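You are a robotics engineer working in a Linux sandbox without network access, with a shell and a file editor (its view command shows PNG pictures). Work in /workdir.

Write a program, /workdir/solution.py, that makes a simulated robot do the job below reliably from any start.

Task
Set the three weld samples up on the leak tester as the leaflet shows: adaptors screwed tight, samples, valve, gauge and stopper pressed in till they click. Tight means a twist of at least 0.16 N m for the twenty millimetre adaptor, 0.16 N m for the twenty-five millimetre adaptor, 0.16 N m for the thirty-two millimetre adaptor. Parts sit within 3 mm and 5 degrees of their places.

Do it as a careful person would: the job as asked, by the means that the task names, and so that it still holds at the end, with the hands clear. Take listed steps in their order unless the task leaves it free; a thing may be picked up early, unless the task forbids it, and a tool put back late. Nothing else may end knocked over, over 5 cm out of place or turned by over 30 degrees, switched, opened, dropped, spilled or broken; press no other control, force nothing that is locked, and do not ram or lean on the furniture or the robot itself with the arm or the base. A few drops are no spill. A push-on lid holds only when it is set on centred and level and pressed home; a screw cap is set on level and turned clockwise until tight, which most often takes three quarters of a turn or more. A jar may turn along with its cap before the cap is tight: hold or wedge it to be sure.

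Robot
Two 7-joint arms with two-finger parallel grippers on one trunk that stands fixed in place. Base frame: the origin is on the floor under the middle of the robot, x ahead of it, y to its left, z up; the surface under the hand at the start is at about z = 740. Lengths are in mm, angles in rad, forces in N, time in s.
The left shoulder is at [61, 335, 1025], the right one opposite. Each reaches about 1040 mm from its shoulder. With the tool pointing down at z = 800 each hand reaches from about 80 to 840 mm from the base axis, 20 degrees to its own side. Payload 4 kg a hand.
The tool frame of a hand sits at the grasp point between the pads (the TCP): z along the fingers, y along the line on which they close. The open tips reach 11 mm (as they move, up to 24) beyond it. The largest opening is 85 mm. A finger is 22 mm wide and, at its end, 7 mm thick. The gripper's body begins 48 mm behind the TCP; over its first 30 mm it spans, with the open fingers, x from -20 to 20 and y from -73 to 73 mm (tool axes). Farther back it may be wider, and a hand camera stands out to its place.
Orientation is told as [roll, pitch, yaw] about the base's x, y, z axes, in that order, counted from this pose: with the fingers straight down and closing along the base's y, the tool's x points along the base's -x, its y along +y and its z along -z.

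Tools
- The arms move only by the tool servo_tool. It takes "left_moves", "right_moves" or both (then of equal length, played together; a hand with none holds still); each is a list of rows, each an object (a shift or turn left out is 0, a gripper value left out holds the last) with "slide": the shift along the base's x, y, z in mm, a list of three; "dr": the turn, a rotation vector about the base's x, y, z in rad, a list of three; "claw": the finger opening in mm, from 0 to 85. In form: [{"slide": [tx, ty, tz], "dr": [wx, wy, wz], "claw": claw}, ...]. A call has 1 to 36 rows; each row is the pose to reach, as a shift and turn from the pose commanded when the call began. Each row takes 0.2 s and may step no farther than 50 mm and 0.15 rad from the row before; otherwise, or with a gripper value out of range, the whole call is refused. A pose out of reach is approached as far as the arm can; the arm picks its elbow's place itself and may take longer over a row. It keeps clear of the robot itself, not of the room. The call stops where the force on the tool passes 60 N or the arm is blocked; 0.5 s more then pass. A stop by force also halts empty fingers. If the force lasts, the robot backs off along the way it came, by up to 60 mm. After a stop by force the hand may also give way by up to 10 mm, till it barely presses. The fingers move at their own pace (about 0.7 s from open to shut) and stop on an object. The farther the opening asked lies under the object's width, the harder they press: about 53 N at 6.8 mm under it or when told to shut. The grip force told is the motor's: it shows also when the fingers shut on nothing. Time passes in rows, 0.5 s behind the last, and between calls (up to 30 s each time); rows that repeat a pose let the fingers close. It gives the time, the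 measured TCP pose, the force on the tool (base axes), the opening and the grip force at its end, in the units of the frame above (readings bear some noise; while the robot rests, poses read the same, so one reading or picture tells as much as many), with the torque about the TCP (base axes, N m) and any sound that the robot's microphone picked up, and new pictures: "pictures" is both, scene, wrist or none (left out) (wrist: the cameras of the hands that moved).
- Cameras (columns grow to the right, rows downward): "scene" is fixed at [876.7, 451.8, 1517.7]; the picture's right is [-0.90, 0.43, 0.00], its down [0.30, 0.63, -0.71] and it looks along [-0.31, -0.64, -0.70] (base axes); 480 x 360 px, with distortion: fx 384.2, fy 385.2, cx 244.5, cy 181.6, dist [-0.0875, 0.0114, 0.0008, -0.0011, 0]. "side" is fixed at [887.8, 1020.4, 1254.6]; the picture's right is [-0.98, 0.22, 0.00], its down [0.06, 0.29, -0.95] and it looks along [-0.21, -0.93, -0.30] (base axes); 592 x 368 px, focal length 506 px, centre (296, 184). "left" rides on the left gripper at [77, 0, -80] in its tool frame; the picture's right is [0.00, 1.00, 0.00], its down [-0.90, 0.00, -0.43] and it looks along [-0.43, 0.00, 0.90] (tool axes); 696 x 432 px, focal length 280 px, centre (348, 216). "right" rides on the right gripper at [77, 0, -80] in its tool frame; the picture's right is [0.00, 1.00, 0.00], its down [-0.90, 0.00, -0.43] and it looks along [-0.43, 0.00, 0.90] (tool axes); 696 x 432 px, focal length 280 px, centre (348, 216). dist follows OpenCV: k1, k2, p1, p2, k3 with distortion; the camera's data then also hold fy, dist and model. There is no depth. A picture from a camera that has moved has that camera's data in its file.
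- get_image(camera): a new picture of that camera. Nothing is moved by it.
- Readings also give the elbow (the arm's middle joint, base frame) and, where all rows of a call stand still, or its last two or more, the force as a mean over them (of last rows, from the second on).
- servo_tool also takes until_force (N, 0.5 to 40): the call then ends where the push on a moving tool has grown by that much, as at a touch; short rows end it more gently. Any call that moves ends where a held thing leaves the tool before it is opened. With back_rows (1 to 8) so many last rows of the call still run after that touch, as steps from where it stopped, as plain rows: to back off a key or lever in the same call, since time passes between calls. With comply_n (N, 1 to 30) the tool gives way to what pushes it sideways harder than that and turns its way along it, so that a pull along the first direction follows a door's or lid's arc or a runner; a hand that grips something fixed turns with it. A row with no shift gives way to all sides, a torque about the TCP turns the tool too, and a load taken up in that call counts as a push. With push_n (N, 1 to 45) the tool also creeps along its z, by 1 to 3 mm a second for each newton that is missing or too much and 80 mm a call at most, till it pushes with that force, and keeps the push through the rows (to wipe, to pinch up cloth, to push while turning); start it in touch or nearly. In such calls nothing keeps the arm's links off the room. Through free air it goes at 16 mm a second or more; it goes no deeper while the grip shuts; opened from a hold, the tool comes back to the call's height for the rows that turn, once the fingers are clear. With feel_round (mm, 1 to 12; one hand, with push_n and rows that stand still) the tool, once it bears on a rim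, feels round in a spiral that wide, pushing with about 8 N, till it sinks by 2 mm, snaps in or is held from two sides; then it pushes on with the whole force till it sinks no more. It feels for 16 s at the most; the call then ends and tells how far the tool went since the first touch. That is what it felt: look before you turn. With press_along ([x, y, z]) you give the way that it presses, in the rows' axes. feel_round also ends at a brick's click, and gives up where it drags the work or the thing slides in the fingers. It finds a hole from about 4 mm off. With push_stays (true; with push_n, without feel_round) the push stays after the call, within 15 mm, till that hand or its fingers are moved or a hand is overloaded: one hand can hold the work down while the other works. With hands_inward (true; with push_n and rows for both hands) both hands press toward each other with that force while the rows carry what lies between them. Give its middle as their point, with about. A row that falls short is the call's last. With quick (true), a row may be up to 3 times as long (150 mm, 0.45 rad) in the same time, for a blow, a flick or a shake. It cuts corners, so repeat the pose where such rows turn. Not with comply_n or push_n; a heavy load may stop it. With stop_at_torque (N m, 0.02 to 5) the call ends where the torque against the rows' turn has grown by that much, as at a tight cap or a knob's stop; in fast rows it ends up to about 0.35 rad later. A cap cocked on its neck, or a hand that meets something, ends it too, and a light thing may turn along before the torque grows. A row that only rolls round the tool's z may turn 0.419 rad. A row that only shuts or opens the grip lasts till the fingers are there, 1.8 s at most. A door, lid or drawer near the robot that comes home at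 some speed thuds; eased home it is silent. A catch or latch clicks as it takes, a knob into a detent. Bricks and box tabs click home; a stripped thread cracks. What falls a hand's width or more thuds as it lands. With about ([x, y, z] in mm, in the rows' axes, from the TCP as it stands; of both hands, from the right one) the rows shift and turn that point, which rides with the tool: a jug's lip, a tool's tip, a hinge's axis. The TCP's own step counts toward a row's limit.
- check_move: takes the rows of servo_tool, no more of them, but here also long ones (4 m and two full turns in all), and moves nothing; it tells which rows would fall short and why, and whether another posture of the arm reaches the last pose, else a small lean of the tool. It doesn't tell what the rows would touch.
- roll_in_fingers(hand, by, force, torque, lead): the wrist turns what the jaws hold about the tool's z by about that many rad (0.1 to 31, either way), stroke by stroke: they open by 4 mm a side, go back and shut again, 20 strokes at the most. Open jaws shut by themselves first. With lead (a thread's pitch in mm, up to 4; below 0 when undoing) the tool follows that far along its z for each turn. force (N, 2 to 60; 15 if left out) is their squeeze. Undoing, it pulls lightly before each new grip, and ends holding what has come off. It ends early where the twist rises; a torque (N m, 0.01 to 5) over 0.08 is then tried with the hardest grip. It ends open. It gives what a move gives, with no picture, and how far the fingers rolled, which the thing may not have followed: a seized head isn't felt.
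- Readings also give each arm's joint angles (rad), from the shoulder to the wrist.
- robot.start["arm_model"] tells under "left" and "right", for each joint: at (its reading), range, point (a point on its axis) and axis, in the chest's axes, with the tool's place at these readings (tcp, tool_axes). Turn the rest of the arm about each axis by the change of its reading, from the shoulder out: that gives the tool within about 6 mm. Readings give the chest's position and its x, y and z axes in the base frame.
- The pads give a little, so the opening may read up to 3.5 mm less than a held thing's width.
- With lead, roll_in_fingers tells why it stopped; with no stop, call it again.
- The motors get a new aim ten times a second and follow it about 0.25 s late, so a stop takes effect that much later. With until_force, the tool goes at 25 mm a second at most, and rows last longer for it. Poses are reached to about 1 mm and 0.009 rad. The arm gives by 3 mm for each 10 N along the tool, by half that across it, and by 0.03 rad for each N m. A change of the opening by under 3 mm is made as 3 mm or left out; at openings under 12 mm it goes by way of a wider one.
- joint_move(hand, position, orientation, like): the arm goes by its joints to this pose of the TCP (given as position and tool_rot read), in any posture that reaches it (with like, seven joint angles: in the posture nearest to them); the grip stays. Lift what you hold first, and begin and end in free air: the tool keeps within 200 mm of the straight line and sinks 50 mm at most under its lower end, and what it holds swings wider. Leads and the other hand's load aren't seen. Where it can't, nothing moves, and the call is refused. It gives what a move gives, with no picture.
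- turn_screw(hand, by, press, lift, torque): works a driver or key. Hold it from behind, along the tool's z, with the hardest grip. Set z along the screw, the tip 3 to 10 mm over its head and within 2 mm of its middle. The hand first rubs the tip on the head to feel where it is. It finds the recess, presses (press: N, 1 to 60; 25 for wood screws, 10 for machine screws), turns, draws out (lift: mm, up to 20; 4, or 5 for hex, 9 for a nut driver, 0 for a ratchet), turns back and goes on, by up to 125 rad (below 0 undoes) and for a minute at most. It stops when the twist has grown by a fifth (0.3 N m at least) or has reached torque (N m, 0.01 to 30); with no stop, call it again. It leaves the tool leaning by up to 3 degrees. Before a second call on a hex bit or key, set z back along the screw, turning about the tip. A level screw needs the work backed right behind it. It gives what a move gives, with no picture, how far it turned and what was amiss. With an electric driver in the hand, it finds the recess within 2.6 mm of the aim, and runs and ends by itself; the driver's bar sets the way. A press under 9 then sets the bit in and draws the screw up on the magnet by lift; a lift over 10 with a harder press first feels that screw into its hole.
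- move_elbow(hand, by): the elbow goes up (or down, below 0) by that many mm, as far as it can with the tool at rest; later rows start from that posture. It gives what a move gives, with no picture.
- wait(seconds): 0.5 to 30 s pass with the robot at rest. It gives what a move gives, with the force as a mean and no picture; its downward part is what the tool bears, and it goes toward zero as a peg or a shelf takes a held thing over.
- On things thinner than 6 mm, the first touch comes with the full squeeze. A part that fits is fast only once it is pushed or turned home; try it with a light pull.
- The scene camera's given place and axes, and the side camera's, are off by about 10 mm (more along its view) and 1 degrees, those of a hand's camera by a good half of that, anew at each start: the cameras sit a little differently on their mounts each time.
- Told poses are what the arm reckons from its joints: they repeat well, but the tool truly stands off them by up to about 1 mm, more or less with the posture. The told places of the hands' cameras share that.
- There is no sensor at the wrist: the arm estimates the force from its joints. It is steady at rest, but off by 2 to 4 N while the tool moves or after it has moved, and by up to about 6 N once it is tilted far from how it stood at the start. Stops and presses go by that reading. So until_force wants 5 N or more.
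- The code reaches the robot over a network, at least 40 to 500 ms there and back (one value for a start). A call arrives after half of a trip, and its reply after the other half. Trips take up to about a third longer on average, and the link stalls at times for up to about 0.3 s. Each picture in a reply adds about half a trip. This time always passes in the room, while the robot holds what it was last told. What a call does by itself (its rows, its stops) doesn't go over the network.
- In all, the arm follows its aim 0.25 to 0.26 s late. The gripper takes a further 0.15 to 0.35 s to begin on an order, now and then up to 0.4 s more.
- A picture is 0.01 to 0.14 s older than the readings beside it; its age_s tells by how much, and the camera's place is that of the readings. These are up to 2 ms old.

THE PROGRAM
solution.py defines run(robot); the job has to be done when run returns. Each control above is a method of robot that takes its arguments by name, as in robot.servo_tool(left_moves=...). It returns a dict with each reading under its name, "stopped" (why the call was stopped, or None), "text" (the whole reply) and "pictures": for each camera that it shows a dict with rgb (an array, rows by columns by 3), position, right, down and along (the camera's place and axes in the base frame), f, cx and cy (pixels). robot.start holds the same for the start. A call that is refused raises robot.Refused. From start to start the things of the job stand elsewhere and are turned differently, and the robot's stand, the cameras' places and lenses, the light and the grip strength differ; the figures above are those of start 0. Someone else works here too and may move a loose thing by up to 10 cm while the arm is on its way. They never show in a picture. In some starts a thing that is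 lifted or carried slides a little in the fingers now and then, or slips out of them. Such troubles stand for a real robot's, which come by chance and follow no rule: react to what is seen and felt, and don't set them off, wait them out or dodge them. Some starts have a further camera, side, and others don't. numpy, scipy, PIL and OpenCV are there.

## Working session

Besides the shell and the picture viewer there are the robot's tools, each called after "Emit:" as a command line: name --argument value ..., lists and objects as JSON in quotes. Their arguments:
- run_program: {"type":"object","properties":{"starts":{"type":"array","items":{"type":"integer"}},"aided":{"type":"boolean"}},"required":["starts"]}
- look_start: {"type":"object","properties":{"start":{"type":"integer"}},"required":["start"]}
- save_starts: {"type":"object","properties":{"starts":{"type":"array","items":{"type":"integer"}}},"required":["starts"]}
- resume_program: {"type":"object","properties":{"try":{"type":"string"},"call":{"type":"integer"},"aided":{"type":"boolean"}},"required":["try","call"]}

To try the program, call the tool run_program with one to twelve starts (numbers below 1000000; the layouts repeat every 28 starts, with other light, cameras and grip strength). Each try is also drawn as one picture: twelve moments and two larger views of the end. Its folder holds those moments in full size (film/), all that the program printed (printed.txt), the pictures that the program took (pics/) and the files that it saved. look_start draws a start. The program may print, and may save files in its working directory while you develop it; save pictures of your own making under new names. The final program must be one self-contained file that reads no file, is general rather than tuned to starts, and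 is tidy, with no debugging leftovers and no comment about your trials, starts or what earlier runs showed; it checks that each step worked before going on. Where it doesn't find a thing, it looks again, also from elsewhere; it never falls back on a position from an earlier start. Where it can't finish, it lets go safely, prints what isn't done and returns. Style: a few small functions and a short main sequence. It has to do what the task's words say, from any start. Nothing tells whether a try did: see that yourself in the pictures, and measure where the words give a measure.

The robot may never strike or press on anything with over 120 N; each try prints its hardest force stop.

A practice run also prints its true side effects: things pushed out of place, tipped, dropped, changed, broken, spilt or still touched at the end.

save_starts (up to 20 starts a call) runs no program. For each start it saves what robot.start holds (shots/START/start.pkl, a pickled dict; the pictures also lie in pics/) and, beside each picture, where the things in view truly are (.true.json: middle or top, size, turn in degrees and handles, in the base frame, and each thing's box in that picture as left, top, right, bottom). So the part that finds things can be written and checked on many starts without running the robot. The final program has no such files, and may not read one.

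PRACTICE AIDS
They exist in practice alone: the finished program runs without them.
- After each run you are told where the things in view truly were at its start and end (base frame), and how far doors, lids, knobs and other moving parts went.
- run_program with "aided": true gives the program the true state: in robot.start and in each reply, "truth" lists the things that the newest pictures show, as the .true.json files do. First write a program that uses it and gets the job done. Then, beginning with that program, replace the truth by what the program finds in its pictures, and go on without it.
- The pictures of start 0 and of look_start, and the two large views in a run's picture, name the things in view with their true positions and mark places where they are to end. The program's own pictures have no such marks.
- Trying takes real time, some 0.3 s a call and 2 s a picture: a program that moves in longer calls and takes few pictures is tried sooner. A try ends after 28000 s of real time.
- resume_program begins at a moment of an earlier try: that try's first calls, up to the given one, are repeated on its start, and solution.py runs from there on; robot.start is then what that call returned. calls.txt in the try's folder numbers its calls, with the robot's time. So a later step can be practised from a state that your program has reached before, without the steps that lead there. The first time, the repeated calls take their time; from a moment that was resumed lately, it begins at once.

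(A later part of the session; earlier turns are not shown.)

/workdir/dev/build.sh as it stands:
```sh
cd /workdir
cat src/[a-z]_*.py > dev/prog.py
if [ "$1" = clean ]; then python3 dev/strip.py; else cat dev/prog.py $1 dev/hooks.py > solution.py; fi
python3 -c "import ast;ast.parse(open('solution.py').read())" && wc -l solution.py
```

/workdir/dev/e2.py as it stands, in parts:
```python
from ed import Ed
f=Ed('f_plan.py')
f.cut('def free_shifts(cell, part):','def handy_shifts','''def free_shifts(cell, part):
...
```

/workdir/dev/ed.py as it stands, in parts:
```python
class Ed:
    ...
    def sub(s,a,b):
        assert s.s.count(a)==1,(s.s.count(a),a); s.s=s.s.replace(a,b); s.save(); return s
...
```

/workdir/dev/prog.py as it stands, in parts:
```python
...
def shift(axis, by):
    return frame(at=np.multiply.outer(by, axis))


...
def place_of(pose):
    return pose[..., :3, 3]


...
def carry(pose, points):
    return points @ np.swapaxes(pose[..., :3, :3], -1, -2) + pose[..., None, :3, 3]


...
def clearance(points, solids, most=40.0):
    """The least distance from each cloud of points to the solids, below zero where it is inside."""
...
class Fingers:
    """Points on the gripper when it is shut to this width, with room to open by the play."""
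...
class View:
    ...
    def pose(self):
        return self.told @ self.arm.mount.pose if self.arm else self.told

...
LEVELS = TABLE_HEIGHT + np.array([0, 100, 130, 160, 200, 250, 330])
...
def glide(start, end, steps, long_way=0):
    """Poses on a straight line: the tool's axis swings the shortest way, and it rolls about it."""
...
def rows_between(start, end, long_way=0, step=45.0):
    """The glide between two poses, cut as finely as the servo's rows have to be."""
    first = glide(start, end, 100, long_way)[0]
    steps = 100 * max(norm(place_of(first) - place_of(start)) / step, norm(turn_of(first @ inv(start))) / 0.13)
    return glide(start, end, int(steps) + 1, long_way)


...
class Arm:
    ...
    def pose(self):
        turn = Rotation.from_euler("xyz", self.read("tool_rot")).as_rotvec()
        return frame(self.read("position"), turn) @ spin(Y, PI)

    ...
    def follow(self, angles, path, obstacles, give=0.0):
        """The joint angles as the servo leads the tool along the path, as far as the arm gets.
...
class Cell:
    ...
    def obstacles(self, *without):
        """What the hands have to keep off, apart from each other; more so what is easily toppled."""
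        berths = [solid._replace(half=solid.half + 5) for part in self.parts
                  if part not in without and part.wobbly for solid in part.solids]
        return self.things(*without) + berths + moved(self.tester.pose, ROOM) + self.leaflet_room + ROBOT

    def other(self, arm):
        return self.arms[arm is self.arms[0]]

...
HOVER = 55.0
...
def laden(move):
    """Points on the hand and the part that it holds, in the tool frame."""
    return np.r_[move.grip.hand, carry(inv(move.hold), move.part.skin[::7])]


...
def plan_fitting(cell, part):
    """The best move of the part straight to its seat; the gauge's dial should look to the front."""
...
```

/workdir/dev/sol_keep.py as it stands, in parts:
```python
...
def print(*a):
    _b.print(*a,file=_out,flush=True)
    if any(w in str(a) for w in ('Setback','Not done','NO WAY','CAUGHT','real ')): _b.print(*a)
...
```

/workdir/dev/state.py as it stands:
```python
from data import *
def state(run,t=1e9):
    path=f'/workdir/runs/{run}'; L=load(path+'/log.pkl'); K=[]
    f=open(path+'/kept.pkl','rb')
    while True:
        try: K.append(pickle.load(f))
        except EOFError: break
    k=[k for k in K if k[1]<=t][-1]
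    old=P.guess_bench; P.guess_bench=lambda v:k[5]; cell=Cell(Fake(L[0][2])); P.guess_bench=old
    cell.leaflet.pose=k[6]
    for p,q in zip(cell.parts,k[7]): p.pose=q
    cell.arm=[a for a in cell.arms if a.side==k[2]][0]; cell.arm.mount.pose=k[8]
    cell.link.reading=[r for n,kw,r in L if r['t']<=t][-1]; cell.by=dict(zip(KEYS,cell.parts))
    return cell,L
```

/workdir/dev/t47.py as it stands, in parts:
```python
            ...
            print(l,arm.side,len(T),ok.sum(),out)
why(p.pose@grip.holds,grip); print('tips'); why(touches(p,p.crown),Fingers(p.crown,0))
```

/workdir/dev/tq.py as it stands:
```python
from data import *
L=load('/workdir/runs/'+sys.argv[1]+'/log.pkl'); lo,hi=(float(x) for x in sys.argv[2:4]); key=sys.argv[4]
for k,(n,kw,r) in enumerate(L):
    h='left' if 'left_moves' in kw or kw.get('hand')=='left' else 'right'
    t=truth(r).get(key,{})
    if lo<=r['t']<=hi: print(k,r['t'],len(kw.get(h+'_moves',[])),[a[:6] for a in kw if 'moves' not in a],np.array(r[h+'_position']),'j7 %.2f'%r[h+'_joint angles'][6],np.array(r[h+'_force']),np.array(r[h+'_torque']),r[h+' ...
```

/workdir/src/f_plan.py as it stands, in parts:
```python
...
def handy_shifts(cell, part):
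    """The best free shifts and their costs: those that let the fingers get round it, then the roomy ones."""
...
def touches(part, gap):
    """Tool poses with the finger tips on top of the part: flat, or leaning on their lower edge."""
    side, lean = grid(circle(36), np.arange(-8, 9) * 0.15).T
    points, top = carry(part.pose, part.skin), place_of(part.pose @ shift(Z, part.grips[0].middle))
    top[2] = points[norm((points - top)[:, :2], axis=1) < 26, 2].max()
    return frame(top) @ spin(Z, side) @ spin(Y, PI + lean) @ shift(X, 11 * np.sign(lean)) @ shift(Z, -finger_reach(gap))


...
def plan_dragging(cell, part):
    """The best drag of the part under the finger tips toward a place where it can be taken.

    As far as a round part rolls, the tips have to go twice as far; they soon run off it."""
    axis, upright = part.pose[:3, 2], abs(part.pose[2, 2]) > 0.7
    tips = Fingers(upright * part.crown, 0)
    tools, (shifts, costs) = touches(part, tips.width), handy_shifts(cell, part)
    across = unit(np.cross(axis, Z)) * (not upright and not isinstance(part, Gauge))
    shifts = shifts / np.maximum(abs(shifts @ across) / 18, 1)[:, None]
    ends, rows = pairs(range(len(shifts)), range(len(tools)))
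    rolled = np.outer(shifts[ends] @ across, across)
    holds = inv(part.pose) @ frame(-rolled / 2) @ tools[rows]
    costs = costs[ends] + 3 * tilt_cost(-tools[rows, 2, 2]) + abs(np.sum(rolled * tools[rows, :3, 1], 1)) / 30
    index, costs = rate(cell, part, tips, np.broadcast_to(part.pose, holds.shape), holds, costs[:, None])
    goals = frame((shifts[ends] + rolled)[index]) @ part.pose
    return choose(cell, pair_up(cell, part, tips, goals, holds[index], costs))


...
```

```bash
cd /workdir/dev; cat > e5.py <<'EOF'
from ed import Ed
f=Ed('f_plan.py')
f.sub('''    tips = Fingers(upright * part.crown, 0)
    tools, (shifts, costs) = touches(part, tips.width), handy_shifts(cell, part)
''','''    tips, tools, (shifts, costs) = Fingers(0, 0), touches(part, 0), handy_shifts(cell, part)
''')
EOF
python3 e5.py; sh build.sh; sed -i 's/why(touches(p,p.crown),Fingers(p.crown,0))/why(touches(p,0),Fingers(0,0))/' t47.py; python3 t47.py 2>&1 | grep -v "^ \[" ; grep -A8 "drag_part" ../runs/019_start0/dev.txt ../runs/019_start0/printed.txt | cut -c1-200 | head -30; grep -h -A5 "drag_part" ../runs/02[0-5]*/dev.txt | grep -E "drag" | cut -c1-140
```

```text
1500 solution.py
/workdir/dev/t47.py:18: RuntimeWarning: invalid value encountered in arccos
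  lean=np.degrees(np.arccos(-tools[:,2,2])).round()
[ 959.55 -114.58  755.99] [array([  60.37,  335.59, 1024.8 ]), array([  56.33, -333.91, 1024.8 ])] [420.73 314.46 309.5 ]
[[183.12 264.31  15.98]] [[ 67.31 204.19  13.58]]
   options 0 []
  plan_fitting None 0.013365745544433594
   options 0 []
  plan_clearing None 0.12228250503540039
   options 176 [(np.float64(4.4), 'r', 52), (np.float64(4.4), 'r', 52), (np.float64(4.4), 'r', 52), (np.float64(4.4), 'r', 52), (np.float64(4.5), 'r', 52)]
  plan_dragging (np.float64(4.436885690781434), 'right', array([-42.43,  42.43,   0.  ])) 0.2544670104980469
[2.16 2.16 2.17 2.18 2.2  2.21 2.23 2.25 2.26 2.26] [[  0.    50.     0.  ]
40.0 right 768 88 [('things', 88), ('room', 38), ('leaf', 0), ('all', 0)]
50.0 right 816 128 [('things', 100), ('room', 43), ('leaf', 0), ('all', 0)]
60.0 right 864 144 [('things', 65), ('room', 32), ('leaf', 0), ('all', 0)]
75.0 left 864 40 [('things', 0), ('room', 0), ('leaf', 6), ('all', 0)]
75.0 right 864 108 [('things', 40), ('room', 0), ('leaf', 0), ('all', 0)]
90.0 right 720 58 [('things', 28), ('room', 0), ('leaf', 0), ('all', 0)]
tips
43.0 right 72 10 [('things', 10), ('room', 10), ('leaf', 2), ('all', 2)]
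52.0 right 72 10 [('things', 8), ('room', 10), ('leaf', 4), ('all', 2)]
60.0 right 72 12 [('things', 10), ('room', 12), ('leaf', 4), ('all', 2)]
69.0 left 72 4 [('things', 2), ('room', 2), ('leaf', 2), ('all', 1)]
69.0 right 72 12 [('things', 10), ('room', 6), ('leaf', 2), ('all', 1)]
../runs/019_start0/dev.txt:272 drag_part 32 mm adaptor right 33.0 5.6 [60. 60.]
../runs/019_start0/dev.txt-  again 0.39 0.6
../runs/019_start0/dev.txt-  descend 282.1 [-0.96 -0.24  3.41] F [ 0.5 -1.7  1.8] T 0.35 gap 33.3 0.2  
../runs/019_start0/dev.txt-  descend 282.8 [-0.96 -0.24  3.41] F [ 0.4 -1.7  2. ] T 0.35 gap 33.3 0.5  
../runs/019_start0/dev.txt-  dragged [-50.81  21.05   0.  ] 288.3 [ 2.91 -1.42 -0.39] F [ 5.1 -1.5  5.1] T 0.19 gap 32.8 0.0  
../runs/019_start0/dev.txt-calibrated right 6 0.45
../runs/019_start0/dev.txt-  seen 25 mm adaptor 0.36 [-0.19  0.11  0.55]
../runs/019_start0/dev.txt-  seen 20 mm adaptor 0.36 [-0.09  0.44  0.48]
../runs/019_start0/dev.txt-  found 32 mm sample 0.44 [581.46 -10.3  759.53]
367 drag_part 32 mm sample left 0.0 2.1 [17. 17.]
  dragged [ 37.37 -11.71   0.  ] 393.7 [-0.67  0.41 -5.45] F [-1.8  0.6  4.2] T -0.02 gap 0.0 36.4  
448 drag_part 32 mm sample left 0.0 1.4 [17. 17.]
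  dragged [-14.87  13.22   0.  ] 477.6 [-1.18 -2.7  -3.26] F [ 0.8 -1.2  5.7] T 0.0 gap 0.0 39.9  
514 drag_part 32 mm sample left 0.0 1.8 [17. 17.]
  dragged [ 20.39 -30.66   0.  ] 542.2 [  0.76  -0.36 -12.04] F [ 0.9 -0.8 -0.9] T -0.04 gap 0.0 40.0  
604 drag_part 32 mm sample left 0.0 1.9 [17. 17.]
  dragged [ 16.93 -31.96   0.  ] 635.1 [ 3.68 -3.7  -5.53] F [ 2.7 -0.1  3.8] T -0.01 gap 0.0 40.2  
810 drag_part 20 mm sample left 0.0 1.1 [17. 17.]
  dragged [ 26.57 -30.24   0.  ] 840.4 [ -0.99  -1.58 -18.38] F [ 0.4  1.1 -0.2] T -0.1 gap 0.0 40.2  
412 drag_part 32 mm sample left 0.0 1.3 [9. 9.]
  dragged [36.   -1.39  0.  ] 438.5 [ -0.4    1.02 -26.19] F [-0.5 -0.2  0.9] T 0.01 gap 0.0 35.4  
532 drag_part gauge left 0 1.8 [17. 17.]
  dragged [-23.1    9.57   0.  ] 562.2 [ 1.19 -0.05 -2.07] F [ 0.3 -0.4  5.5] T 0.07 gap 0.0 37.6  
412 drag_part 20 mm sample left 0.0 0.9 [9. 9.]
  dragged [36.16 28.29  0.  ] 443.7 [  2.18   1.17 -11.77] F [ 0.4 -1.3 -0.5] T 0.13 gap 0.0 34.5  
531 drag_part gauge left 0 1.3 [0. 0.]
  dragged [-28.28  28.28   0.  ] 553.9 [ 2.09 -2.31 -1.82] F [ 2.5 -2.5  4.6] T 0.07 gap 0.0 35.1  
500 drag_part valve right 0.0 2.0 [9. 9.]
  dragged [11.12 34.37  0.  ] 532.2 [-0.14  3.76 -4.09] F [-1.7  1.8  3.2] T 0.06 gap 0.0 33.4  
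890 drag_part stopper right 19.0 1.0 [17. 17.]
  dragged [  0. -10.   0.] 903.7 [1.88 1.02 2.02] F [-1.   0.9  5.6] T -0.01 gap 19.1 0.7  
521 drag_part valve left 0.0 1.8 [9. 9.]
  dragged [34.86 -9.96  0.  ] 535.5 [ 0.12 -0.3  -6.66] F [ 0.2 -1.2  1. ] T 0.26 gap 0.0 48.1  
1970 drag_part stopper left 19.0 0.5 [0. 0.]
  dragged [-10.   0.   0.] 1997.2 [ 0.08 -1.81  0.68] F [ 0.4 -1.5  4.6] T 0.06 gap 18.9 0.3  
445 drag_part 25 mm sample right 0.0 1.1 [17. 17.]
  dragged [-3.24 25.43  0.  ] 478.8 [ 0.71 -0.99 -4.32] F [ 0.2 -2.4  5.1] T 0.08 gap 0.0 43.6  
525 drag_part gauge right 0 1.8 [0. 0.]
  dragged [50.  0.  0.] 555.6 [-2.05  1.2  -1.1 ] F [-3.6  0.2  6.5] T 0.07 gap 0.0 43.6  
664 drag_part valve right 0.0 0.9 [0. 0.]
  dragged [-9.6  35.01  0.  ] 681.9 [ -0.04   0.36 -27.12] F [ 0.8 -0.8  1.2] T 0.14 gap 0.0 43.5  
994 drag_part 32 mm sample left 0.0 1.7 [26. 26.]
  dragged [-35.24   9.08   0.  ] 1025.8 [ -1.26  -0.77 -21.8 ] F [-1.5 -1.3  1.8] T -0.01 gap 0.0 43.5  
437 drag_part 32 mm sample left 0.0 3.7 [52. 52.]
  dragged [-7.14 36.13  0.  ] 466.8 [-0.13  1.25 -5.5 ] F [-1.4 -0.5  3.9] T 0.28 gap 0.0 40.9  
530 drag_part 32 mm sample left 0.0 2.9 [43. 43.]
  dragged [-14.65  32.9    0.  ] 566.8 [-1.51 -0.98 -4.76] F [-0.3 -1.3  5.2] T 0.13 gap 0.0 40.9  
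610 drag_part gauge left 0 1.7 [0. 0.]
  dragged [ 0. 35.  0.] 640.6 [ 1.91  1.01 -1.39] F [ 2.2 -1.6  6.2] T -0.06 gap 0.0 27.6  
524 drag_part 32 mm sample left 0.0 2.1 [17. 17.]
  dragged [ 37.37 -11.71   0.  ] 552.8 [ 0.18  0.36 -5.26] F [-1.8 -0.1  7.5] T -0.09 gap 0.0 39.5  
588 drag_part 32 mm sample left 0.0 1.3 [17. 17.]
  dragged [-16.56   9.95   0.  ] 614.4 [ 0.83  1.92 -3.84] F [1.3 0.2 4.3] T 0.11 gap 0.0 40.6  
664 drag_part 32 mm sample left 0.0 1.9 [17. 17.]
  dragged [ 19.98 -30.8    0.  ] 693.9 [ -0.54  -1.02 -10.93] F [0.3 1.  0. ] T 0.02 gap 0.0 40.1  
736 drag_part 32 mm sample left 0.0 3.0 [17. 17.]
  dragged [ -1.55 -28.87   0.  ] 764.4 [ 1.94  0.79 -4.12] F [1.7 1.  2.5] T -0.31 gap 0.0 36.6  
826 drag_part 32 mm sample left 0.0 2.4 [9. 9.]
  dragged [  4.34 -17.48   0.  ] 851.5 [ 2.87 -0.31 -3.62] F [2.8 0.6 5.7] T -0.12 gap 0.0 40.3  
938 drag_part 20 mm sample left 0.0 1.0 [17. 17.]
  dragged [ 27.58 -29.02   0.  ] 951.8 [  0.75   0.12 -18.37] F [-0.3 -0.8 -0.1] T -0.1 gap 0.0 40.8  
1002 drag_part 20 mm sample left 0.0 0.9 [17. 17.]
  dragged [-37.23 -11.48   0.  ] 1030.3 [ 1.59 -3.77 -3.37] F [ 2.  -2.2  5.8] T 0.08 gap 0.0 40.3  
546 drag_part valve left 0.0 1.7 [9. 9.]
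  dragged [34.94 -9.75  0.  ] 574.9 [ 0.63 -1.17 -5.86] F [ 0.6 -0.5  0.4] T 0.2 gap 0.0 48.2  
427 drag_part 25 mm sample right 0.0 1.1 [17. 17.]
  dragged [-3.28 25.44  0.  ] 460.7 [ 2.08 -1.13 -5.64] F [ 1.8 -1.5  4.9] T 0.26 gap 0.0 43.6  
504 drag_part gauge right 0 1.7 [0. 0.]
  dragged [50.  0.  0.] 535.3 [ 0.42  1.09 -1.12] F [-2.2 -0.3  7.1] T 0.18 gap 0.0 43.7  
633 drag_part valve right 0.0 0.8 [0. 0.]
  dragged [-2.   29.73  0.  ] 647.0 [-0.7   1.26 -0.54] F [-2.  -0.6  7.2] T 0.1 gap 0.0 43.5  
450 drag_part 32 mm sample left 0.0 3.7 [52. 52.]
  dragged [-7.15 36.13  0.  ] 478.7 [ 0.26  0.84 -4.5 ] F [-2.4 -0.5  4.4] T 0.0 gap 0.0 40.8  
550 drag_part 32 mm sample left 0.0 3.1 [43. 43.]
  dragged [-14.34  33.03   0.  ] 580.0 [ 1.26 -0.57 -5.23] F [-1.8 -0.2  5. ] T 0.0 gap 0.0 40.1  
639 drag_part 32 mm sample left 0.0 2.8 [43. 43.]
  dragged [-14.88  32.8    0.  ] 667.1 [-0.54 -0.51 -3.73] F [-1.7 -2.   5.1] T 0.26 gap 0.0 40.8  
733 drag_part gauge left 0 2.2 [0. 0.]
  dragged [ 0. 30.  0.] 768.4 [ 2.16 -0.05 -1.07] F [ 0.1 -1.5  5.1] T -0.09 gap 0.0 41.1  
813 drag_part gauge left 0 1.8 [0. 0.]
  dragged [11.48 27.72  0.  ] 842.1 [ 0.24 -1.77 -2.75] F [-0.2 -3.1  6.4] T -0.02 gap 0.0 36.2  
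1408 drag_part stopper right 0.0 2.1 [0. 0.]
  dragged [ 10.83 -45.59   0.  ] 1427.9 [ 0.48  4.27 10.88] F [-0.9  0.8  0.4] T -0.05 gap 0.0 43.9  
280 drag_part 32 mm adaptor right 33.0 5.7 [60. 60.]
  dragged [-50.81  21.05   0.  ] 296.2 [ -1.68  -0.7  -11.3 ] F [-1.2 -0.6  3.8] T -0.04 gap 33.3 0.1  
470 drag_part valve left 0.0 1.9 [17. 17.]
  dragged [19.06 32.55  0.  ] 508.1 [ -1.53  -0.66 -25.27] F [ 0.   0.5 -0.2] T 0.15 gap 0.0 42.9  
428 drag_part 32 mm sample left 0.0 0.8 [9. 9.]
  dragged [-14.26  40.47   0.  ] 457.0 [  0.19   1.29 -19.64] F [-0.4  0.5  1.4] T 0.04 gap 0.0 41.0  
520 drag_part 20 mm sample left 0.0 2.1 [34. 34.]
  dragged [-16.03  21.86   0.  ] 545.4 [-0.95  0.46 -7.67] F [2.5 1.  1. ] T -0.26 gap 0.0 40.9  
976 drag_part valve left 0.0 0.9 [0. 0.]
  dragged [  1.89 -36.     0.  ] 997.5 [ 1.66  2.41 -0.76] F [-0.3  2.2  4. ] T 0.0 gap 0.0 36.3  
446 drag_part 32 mm sample left 0.0 1.2 [9. 9.]
  dragged [36.   -1.38  0.  ] 474.9 [ 0.56  0.06 -2.82] F [-0.1  1.6  4.8] T -0.3 gap 0.0 43.4  
```

```bash
cd /workdir/runs; for s in 34 37 45; do echo == $s; grep -v -E "found|seen|turn " 025_start$s/dev.txt | grep -B9 -A9 -E "free way|don't hold|doesn't go" | cut -c1-150; done
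```

```text
== 34
  push 17 545.0 [0.35 0.08 1.09] F [-1.2 -0.5 16.8] T -0.13 gap 23.1 0.5  
  push 24 547.0 [0.65 0.18 0.99] F [-2.4 -1.4 24.5] T -0.12 gap 23.6 2.4  
  push 31 549.0 [0.25 0.18 0.89] F [-1.8 -2.9 31.9] T -0.08 gap 24.0 3.3  
  push 38 550.9 [-0.25 -0.12  0.19] F [-1.6 -3.2 38.3] T -0.08 gap 22.4 9.5  snap
557 fit_part 32 mm sample right 41 1.7 [38. 50.]
  again 0.54 0.9
  descend 565.5 [-0.14 -0.41 -0.27] F [-0.7  0.5  1.4] T -0.25 gap 49.1 0.0  
  descend 571.4 [-0.2  0.4 38.8] F [0.1 1.6 1.5] T -0.42 gap 40.0 42.6 (right hand): the force on the to 
  descend 572.6 [ 0.3  0.9 38.6] F [-1.6  1.   1.2] T -0.28 gap 40.0 42.5 (right hand): the force on the to 
Setback at 573 s: the right hand has no free way
calibrated right 6 0.6
614 fit_part 32 mm sample right 41 1.7 [38. 50.]
  again 0.53 1.6
  descend 643.4 [-0.21  0.06 -0.98] F [-0.4  2.   0.8] T -0.42 gap 48.8 0.1  
  descend 649.5 [ 0.1  0.5 38. ] F [-1.2  0.8  1. ] T -0.15 gap 41.1 42.5 (right hand): the force on the to 
  descend 650.7 [ 1.1  0.7 38.1] F [-0.2  1.4  1.9] T -0.26 gap 41.1 42.9 (right hand): the force on the to 
Setback at 651 s: the right hand has no free way
calibrated right 6 0.65
692 fit_part 32 mm sample right 41 1.7 [38. 50.]
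  again 0.56 0.7
  descend 716.4 [ 0.04 -0.41 -0.77] F [-0.7  1.9  0. ] T -0.29 gap 48.8 0.2  
  descend 726.6 [-0.03  0.11 15.9 ] F [ 1.1  0.  -2. ] T 0.0 gap 40.5 40.3 (right hand): the force on the to 
  descend 727.8 [ 0.07 -0.09  2.2 ] F [1.  0.9 2.8] T 0.1 gap 40.5 41.1  
  push 9 729.8 [ 0.37 -0.39  1.9 ] F [-0.2 -0.9  8.3] T 0.15 gap 40.5 40.8  
  push 16 731.8 [ 0.57 -0.59  1.7 ] F [-1.3 -2.  15.5] T 0.19 gap 40.5 41.0  
  push 2 733.8 [ 0.27 -0.19  2.3 ] F [0.7 1.6 1.3] T 0.22 gap 40.5 41.2  
== 37
  descend 902.6 [-0.95 -0.31 -0.82] F [-0.5 -0.2 -0.9] T 0.02 gap 38.0 0.1  
  descend 910.1 [ 0.09 -0.3   0.35] F [-2.1  2.1  1.1] T 0.12 gap 31.9 41.1  
  push 9 912.1 [ 0.19 -0.4   0.15] F [-3.5  2.2  9.2] T 0.13 gap 31.9 42.0  
  push 16 914.1 [-0.11 -0.1  -1.15] F [-7.1  1.6 16.2] T 0.1 gap 31.9 41.7  snap
  push 2 916.1 [-0.11  0.1  -1.05] F [-4.7  0.7  3. ] T 0.09 gap 31.9 41.4  
  seated 916.1 [-0.11  0.1  -1.05] F [-4.7  0.7  3. ] T 0.09 gap 31.9 41.4  
922 clear_part valve left 29 1.8 [14. 14.]
  again 0.41 1.6
  descend 935.0 [ 0.37 -0.21 -0.63] F [-1.5  2.7 -0.1] T -0.14 gap 38.3 0.1  
Setback at 936 s: the fingers don't hold the valve
calibrated left 6 0.64
976 drag_part valve left 0.0 0.9 [0. 0.]
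  again 0.33 1.4
  descend 992.0 [-0.04 -0.07  3.14] F [-1.3  0.3 -0.5] T 0.11 gap 0.0 36.1 (left hand): the force on the too 
  descend 993.1 [-0.14 -0.27  3.14] F [-1.3 -1.  -0.6] T 0.03 gap 0.0 37.0 (left hand): the force on the too 
  dragged [  1.89 -36.     0.  ] 997.5 [ 1.66  2.41 -0.76] F [-0.3  2.2  4. ] T 0.0 gap 0.0 36.3  
calibrated left 6 0.56
1047 clear_part valve left 30 2.2 [1. 1.]
  again 0.37 0.8
== 45
  push 24 790.0 [-0.75 -0.2  -0.61] F [-3.8 -2.8 21. ] T -0.08 gap 29.2 3.1  snap
797 fit_part 20 mm sample left 29 1.2 [12. 75.]
  again 0.58 1.4
  descend 805.7 [-0.54 -0.24 -0.36] F [-1.1 -0.1  0.5] T 0.0 gap 37.2 0.1  
  descend 818.5 [ 0.26 -0.43 18.84] F [ 0.2 -0.8 -0.1] T 0.11 gap 29.2 43.7 (left hand): the force on the too 
  descend 819.9 [-0.04 -0.33 18.84] F [ 0.  -0.8 -0.7] T 0.11 gap 29.2 43.0 (left hand): the force on the too 
  feel 837.4 [-5.94 -2.43 18.14] F [ 1.  -6.4  7.1] T 0.07 gap 29.2 40.7  
  descend 850.0 [-0.8 -0.2 34.1] F [ 0.  -1.4  0.2] T 0.06 gap 28.8 41.7 (left hand): the force on the too 
  descend 851.4 [-0.4  0.1 34.1] F [-0.3 -1.2  0.8] T 0.01 gap 28.8 41.8 (left hand): the force on the too 
Setback at 851 s: the 20 mm sample doesn't go in
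calibrated left 6 0.56
898 fit_part 20 mm sample left 29 1.3 [14. 75.]
  again 0.58 0.7
  descend 915.3 [ 0.06 -0.49 -0.24] F [ 0.6 -0.8 -0.2] T 0.12 gap 36.8 0.1  
  descend 927.4 [ 0.5  -0.25  2.84] F [-0.2 -1.5 -0.3] T 0.18 gap 28.4 37.9 (left hand): the force on the too 
  descend 928.5 [-0.2  -0.05  2.44] F [ 0.2 -2.   4.1] T 0.23 gap 28.4 37.9  
  push 9 930.9 [-0.4   0.15  2.34] F [-0.6 -2.6  8.5] T 0.19 gap 28.4 38.2  
  push 16 933.2 [-0.1  -0.05  2.14] F [-2.  -2.  16.8] T 0.15 gap 28.8 37.3  
  push 2 935.5 [-0.4  -0.05  2.44] F [ 1.2 -2.8  2.4] T 0.21 gap 28.8 38.0  
```

```bash
cd /workdir/dev; python3 tq.py 025_start37 928 945 val; echo; python3 tq.py 025_start45 803 853 s20; python3 tq.py 025_start45 815 819 a20; cat > t48.py <<'EOF'
from state import *
for t in (568,646,719):
    cell,L=state('025_start34',t); arm=cell.arm; print(t,arm.angles,arm.gap)
print(arm.low,arm.high)
for n,kw,r in L:
    if 716<r['t']<727 or 555<r['t']<567: print(r['t'],np.array(r['right_position']),np.array(r['right_joint angles']))
EOF
python3 t48.py
```

```text
342 928.2 13 [] [410.5 203.2 945.5] j7 -0.91 [-1.6  0.8 -2.1] [-0.06 -0.21  0.01] 38.3   [332.  93. 755.] 5.0 89
343 931.2 12 [] [332.1  95.3 827.9] j7 -2.53 [ 0.7  1.2 -1.4] [-0.15 -0.08  0.04] 38.3   [332.  93. 755.] 5.0 89
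344 932.1 1 ['pictur'] [332.2  95.3 828.2] j7 -2.53 [ 0.6  1.1 -1.2] [-0.15 -0.13  0.03] 38.3   [332.  93. 755.] 5.0 89
345 933.0 1 [] [332.7  97.2 807.1] j7 -2.54 [-1.8  2.   1.2] [-0.32 -0.35 -0.11] 38.3   [375. 121. 755.] 144.0 89
346 935.0 1 ['until_'] [332.7  97.2 772.2] j7 -2.55 [-1.5  2.7 -0.1] [-0.24 -0.46 -0.14] 38.3   [401. 134. 755.] -85.0 89
347 936.4 1 [] [332.7  97.2 772.4] j7 -2.55 [-1.5  2.9  0. ] [-0.26 -0.46 -0.12] 21.2   [401. 134. 755.] -85.0 89
348 937.6 1 [] [332.7  97.2 772.4] j7 -2.55 [-1.5  2.9  0. ] [-0.27 -0.47 -0.13] 37.1   [401. 134. 755.] -85.0 89
349 939.6 1 ['until_'] [332.9  96.4 806.8] j7 -2.53 [-0.1  3.2 -0.9] [-0.44 -0.12 -0.14] 37.1   [401. 134. 755.] -85.0 89
350 942.8 12 [] [ 420.3   83.2 1078.1] j7 -2.37 [-0.9  0.7 -0.4] [-0.09 -0.23 -0.06] 37.1   [401. 134. 755.] -85.0 89

246 803.3 1 [] [391.5 715.6 807.8] j7 1.98 [-0.4  0.9 -0.7] [-0.21 -0.08 -0.09] 37.2   [399. 694. 755.] 110.0 90
247 805.7 1 ['until_'] [391.4 715.8 772.6] j7 1.98 [-1.1 -0.1  0.5] [ 0.06 -0.14  0.  ] 37.2   [399. 694. 755.] 110.0 90
248 807.4 1 [] [391.4 715.9 773. ] j7 1.98 [-1.1 -0.1  0.3] [ 0.05 -0.15  0.  ] 29.2   [399. 694. 755.] 106.0 90
249 812.1 19 [] [397.  670.9 899. ] j7 0.87 [-0.6 -1.5 -0.9] [0.18 0.04 0.16] 29.2   [423. 674. 886.] 125.0 92
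250 816.6 18 [] [403.7 623.3 885.9] j7 -0.36 [-0.5 -1.4 -0.4] [ 0.24 -0.01  0.19] 29.2   [417. 615. 861.] 150.0 3
251 818.5 1 ['until_'] [403.5 622.8 872.7] j7 -0.34 [ 0.2 -0.8 -0.1] [ 0.17 -0.03  0.11] 29.2 row 1   [417. 614. 848.] 150.0 3
252 819.9 1 ['until_'] [403.2 622.9 872.7] j7 -0.34 [ 0.  -0.8 -0.7] [ 0.14 -0.11  0.11] 29.2 row 1   [417. 615. 848.] 150.0 3
253 837.4 1 ['push_n', 'press_', 'feel_r'] [397.3 620.8 872. ] j7 -0.30 [ 1.  -6.4  7.1] [-0.34 -0.72  0.07] 29.2   [410. 614. 849.] 156.0 8
254 838.7 2 [] [395.8 624.8 908. ] j7 -0.36 [ 0.3 -3.  -2.8] [ 0.12 -0.34  0.23] 28.8   [408. 619. 884.] 156.0 8
255 843.3 18 [] [393.8 671.9 888.4] j7 0.92 [-0.8 -2.8 -0.6] [ 0.35 -0.14  0.24] 28.8   [417. 677. 877.] 134.0 96
256 847.8 18 [] [392.7 716.3 797.9] j7 2.01 [-0.5 -0.4 -0.7] [-0.14 -0.17  0.02] 28.8   [399. 696. 782.] 82.0 95
257 850.0 2 ['until_'] [391.9 716.1 774.1] j7 2.01 [ 0.  -1.4  0.2] [ 0.1  -0.04  0.06] 28.8 row 2   [399. 696. 758.] 80.0 95
258 851.4 1 ['until_'] [392.3 716.4 774.1] j7 2.01 [-0.3 -1.2  0.8] [ 0.06 -0.09  0.01] 28.8 row 1   [399. 696. 758.] 80.0 95
259 852.7 1 [] [392.3 716.3 774.1] j7 2.01 [-0.1 -1.2  0.5] [ 0.06 -0.1   0.02] 37.6   [401. 696. 755.] 20.0 90
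250 816.6 18 [] [403.7 623.3 885.9] j7 -0.36 [-0.5 -1.4 -0.4] [ 0.24 -0.01  0.19] 29.2   [420. 615. 790.] -153.0 0
251 818.5 1 ['until_'] [403.5 622.8 872.7] j7 -0.34 [ 0.2 -0.8 -0.1] [ 0.17 -0.03  0.11] 29.2 row 1   [420. 615. 790.] -153.0 0
568 [ 0.99  1.23 -0.25  0.84  1.02  0.86  1.26] 40.0
646 [1.09 1.22 0.04 0.84 0.71 0.78 1.37] 41.1
719 [ 1.23  1.23  0.45  0.86  0.17  0.68 -1.52] 41.1
[-2.95 -0.2  -2.15  0.23 -2.75  0.13 -2.85] [2.95 2.1  2.15 2.43 2.75 1.98 2.85]
556.7 [ 421.9  -84.7 1076.6] [ 0.13  0.38 -0.69  1.38  0.24  1.47  1.85]
561.8 [565.5 293.3 833.8] [ 0.98  1.16 -0.29  0.83  0.99  0.94  1.33]
562.5 [565.6 293.3 834.1] [ 0.98  1.16 -0.29  0.83  0.99  0.94  1.33]
563.6 [564.9 294.2 814.2] [ 0.98  1.18 -0.27  0.84  1.    0.91  1.3 ]
565.5 [565.2 293.9 778.8] [ 0.99  1.23 -0.25  0.84  1.02  0.87  1.26]
716.4 [568.7 294.4 778.3] [ 1.23  1.24  0.45  0.86  0.17  0.68 -1.52]
718.0 [568.6 294.6 778.7] [ 1.23  1.23  0.45  0.86  0.17  0.68 -1.52]
721.8 [ 553.5  131.8 1070.6] [ 0.75  0.56  0.12  1.14 -0.27  0.99 -1.12]
725.0 [ 528.7 -128.1  911.1] [ 0.01  0.89  0.03  1.28 -0.74  1.53 -0.77]
726.6 [ 528.4 -128.4  894.7] [ 0.01  0.92  0.03  1.29 -0.74  1.51 -0.76]
```

```bash
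cd /workdir/dev; cat > t48.py <<'EOF'
from state import *
cell,L=state('025_start34',564); arm=cell.arm; arm.calibrated=True
for k in ('a25','a20','a32','s25'): cell.by[k].done=True
p=cell.by['s32']
cell.link.reading=[r for n,kw,r in L if r['t']<=557][-1]
m=plan_fitting(cell,p); print(m.cost,m.arm.side,place_of(p.pose@m.hold))
def route(self,start,angles,goal,obstacles,body,give=0.0):
    for long_way in (0,1):
        for level in LEVELS:
            up, over = (shift(Z, max(level - pose[2, 3], 0)) @ pose for pose in (start, goal))
            across = rows_between(up, over, long_way)
            c=clearance(carry(glide(up, over, 2 * len(across), long_way), body), obstacles, 20).min()
            path = np.r_[[start], rows_between(start, up), [up], across, [over], rows_between(over, goal)]
            trace = self.follow(angles, path, obstacles, give)
            print(' ',long_way,level,'clear %.1f'%c,len(trace),len(path),trace[-1] if trace else None)
parked=cell.other(arm).solids
way=arm.route(arm.pose, arm.angles, shift(Z, HOVER) @ p.pose@m.hold, cell.obstacles() + parked, m.grip.hand); print(way[1])
route(arm,p.pose@m.hold,way[1],m.goal@m.hold,cell.obstacles(p)+parked,laden(m))
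cell.link.reading=[r for n,kw,r in L if r['t']<=568][-1]; print(arm.angles)
route(arm,arm.pose,arm.angles,shift(Z,32)@m.goal@m.hold,cell.obstacles(p)+parked,laden(m),1)
EOF
python3 t48.py
```

```text
1.6934284604467993 right [565.34 294.31 779.07]
[ 1.19  1.14  0.34  0.85  0.3   0.78 -1.54]
  0 740.0 clear -13.6 19 19 [-0.53  1.05 -0.88  1.53 -0.15  0.97 -1.3 ]
  0 840.0 clear -14.4 20 20 [-0.48  1.   -0.78  1.53 -0.27  0.99 -1.21]
  0 870.0 clear -13.8 21 21 [-0.46  0.98 -0.72  1.54 -0.32  1.   -1.16]
  0 900.0 clear -14.2 21 21 [-0.41  0.94 -0.63  1.54 -0.41  1.02 -1.09]
  0 940.0 clear -3.9 23 23 [-0.33  0.9  -0.48  1.55 -0.54  1.07 -0.99]
  0 990.0 clear 13.3 25 25 [-0.23  0.86 -0.3   1.55 -0.68  1.13 -0.88]
  0 1070.0 clear 20.0 29 29 [-0.11  0.84 -0.09  1.56 -0.82  1.22 -0.78]
  1 740.0 clear -16.2 34 44 [-0.5   1.43 -1.57  1.68  1.08  0.9   2.85]
  1 840.0 clear -14.6 34 45 [-0.47  1.36 -1.53  1.68  1.05  0.85  2.7 ]
  1 870.0 clear -15.4 35 46 [-0.47  1.34 -1.52  1.68  1.02  0.85  2.71]
  1 900.0 clear -14.5 35 46 [-0.48  1.29 -1.54  1.66  0.96  0.87  2.72]
  1 940.0 clear -11.0 36 48 [-0.48  1.2  -1.55  1.62  0.85  0.9   2.77]
  1 990.0 clear 15.6 37 50 [-0.48  1.08 -1.52  1.56  0.67  0.93  2.85]
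  1 1070.0 clear 20.0 37 54 [-0.38  0.75 -1.26  1.42  0.23  0.96  2.82]
[ 0.99  1.23 -0.25  0.84  1.02  0.86  1.26]
  0 740.0 clear -50.7 12 21 [-0.12  1.   -1.06  1.7   1.04  0.45  2.75]
  0 840.0 clear -13.1 13 22 [-0.14  0.96 -1.09  1.68  0.95  0.5   2.81]
  0 870.0 clear -11.9 14 23 [-0.14  0.94 -1.11  1.67  0.91  0.52  2.84]
  0 900.0 clear -13.7 14 23 [-0.14  0.92 -1.12  1.66  0.87  0.54  2.87]
  0 940.0 clear -13.0 15 24 [-0.16  0.87 -1.15  1.62  0.77  0.61  2.93]
  0 990.0 clear 11.8 15 26 [-0.03  0.74 -1.06  1.52  0.66  0.68  2.82]
  0 1070.0 clear 20.0 17 30 [-0.02  0.65 -1.07  1.36  0.49  0.87  2.94]
  1 740.0 clear -52.4 41 41 [-0.38  0.87 -0.56  1.52 -0.49  1.1  -1.08]
  1 840.0 clear -14.9 42 42 [-0.34  0.85 -0.48  1.52 -0.55  1.12 -1.03]
  1 870.0 clear -12.4 43 43 [-0.32  0.84 -0.45  1.53 -0.57  1.14 -1.01]
  1 900.0 clear -11.4 43 43 [-0.3   0.83 -0.42  1.53 -0.6   1.15 -1.  ]
  1 940.0 clear 4.8 44 44 [-0.27  0.82 -0.36  1.53 -0.63  1.17 -0.96]
  1 990.0 clear 20.0 46 46 [-0.23  0.81 -0.3   1.54 -0.68  1.19 -0.93]
  1 1070.0 clear 20.0 50 50 [-0.2   0.8  -0.25  1.54 -0.71  1.21 -0.91]
```

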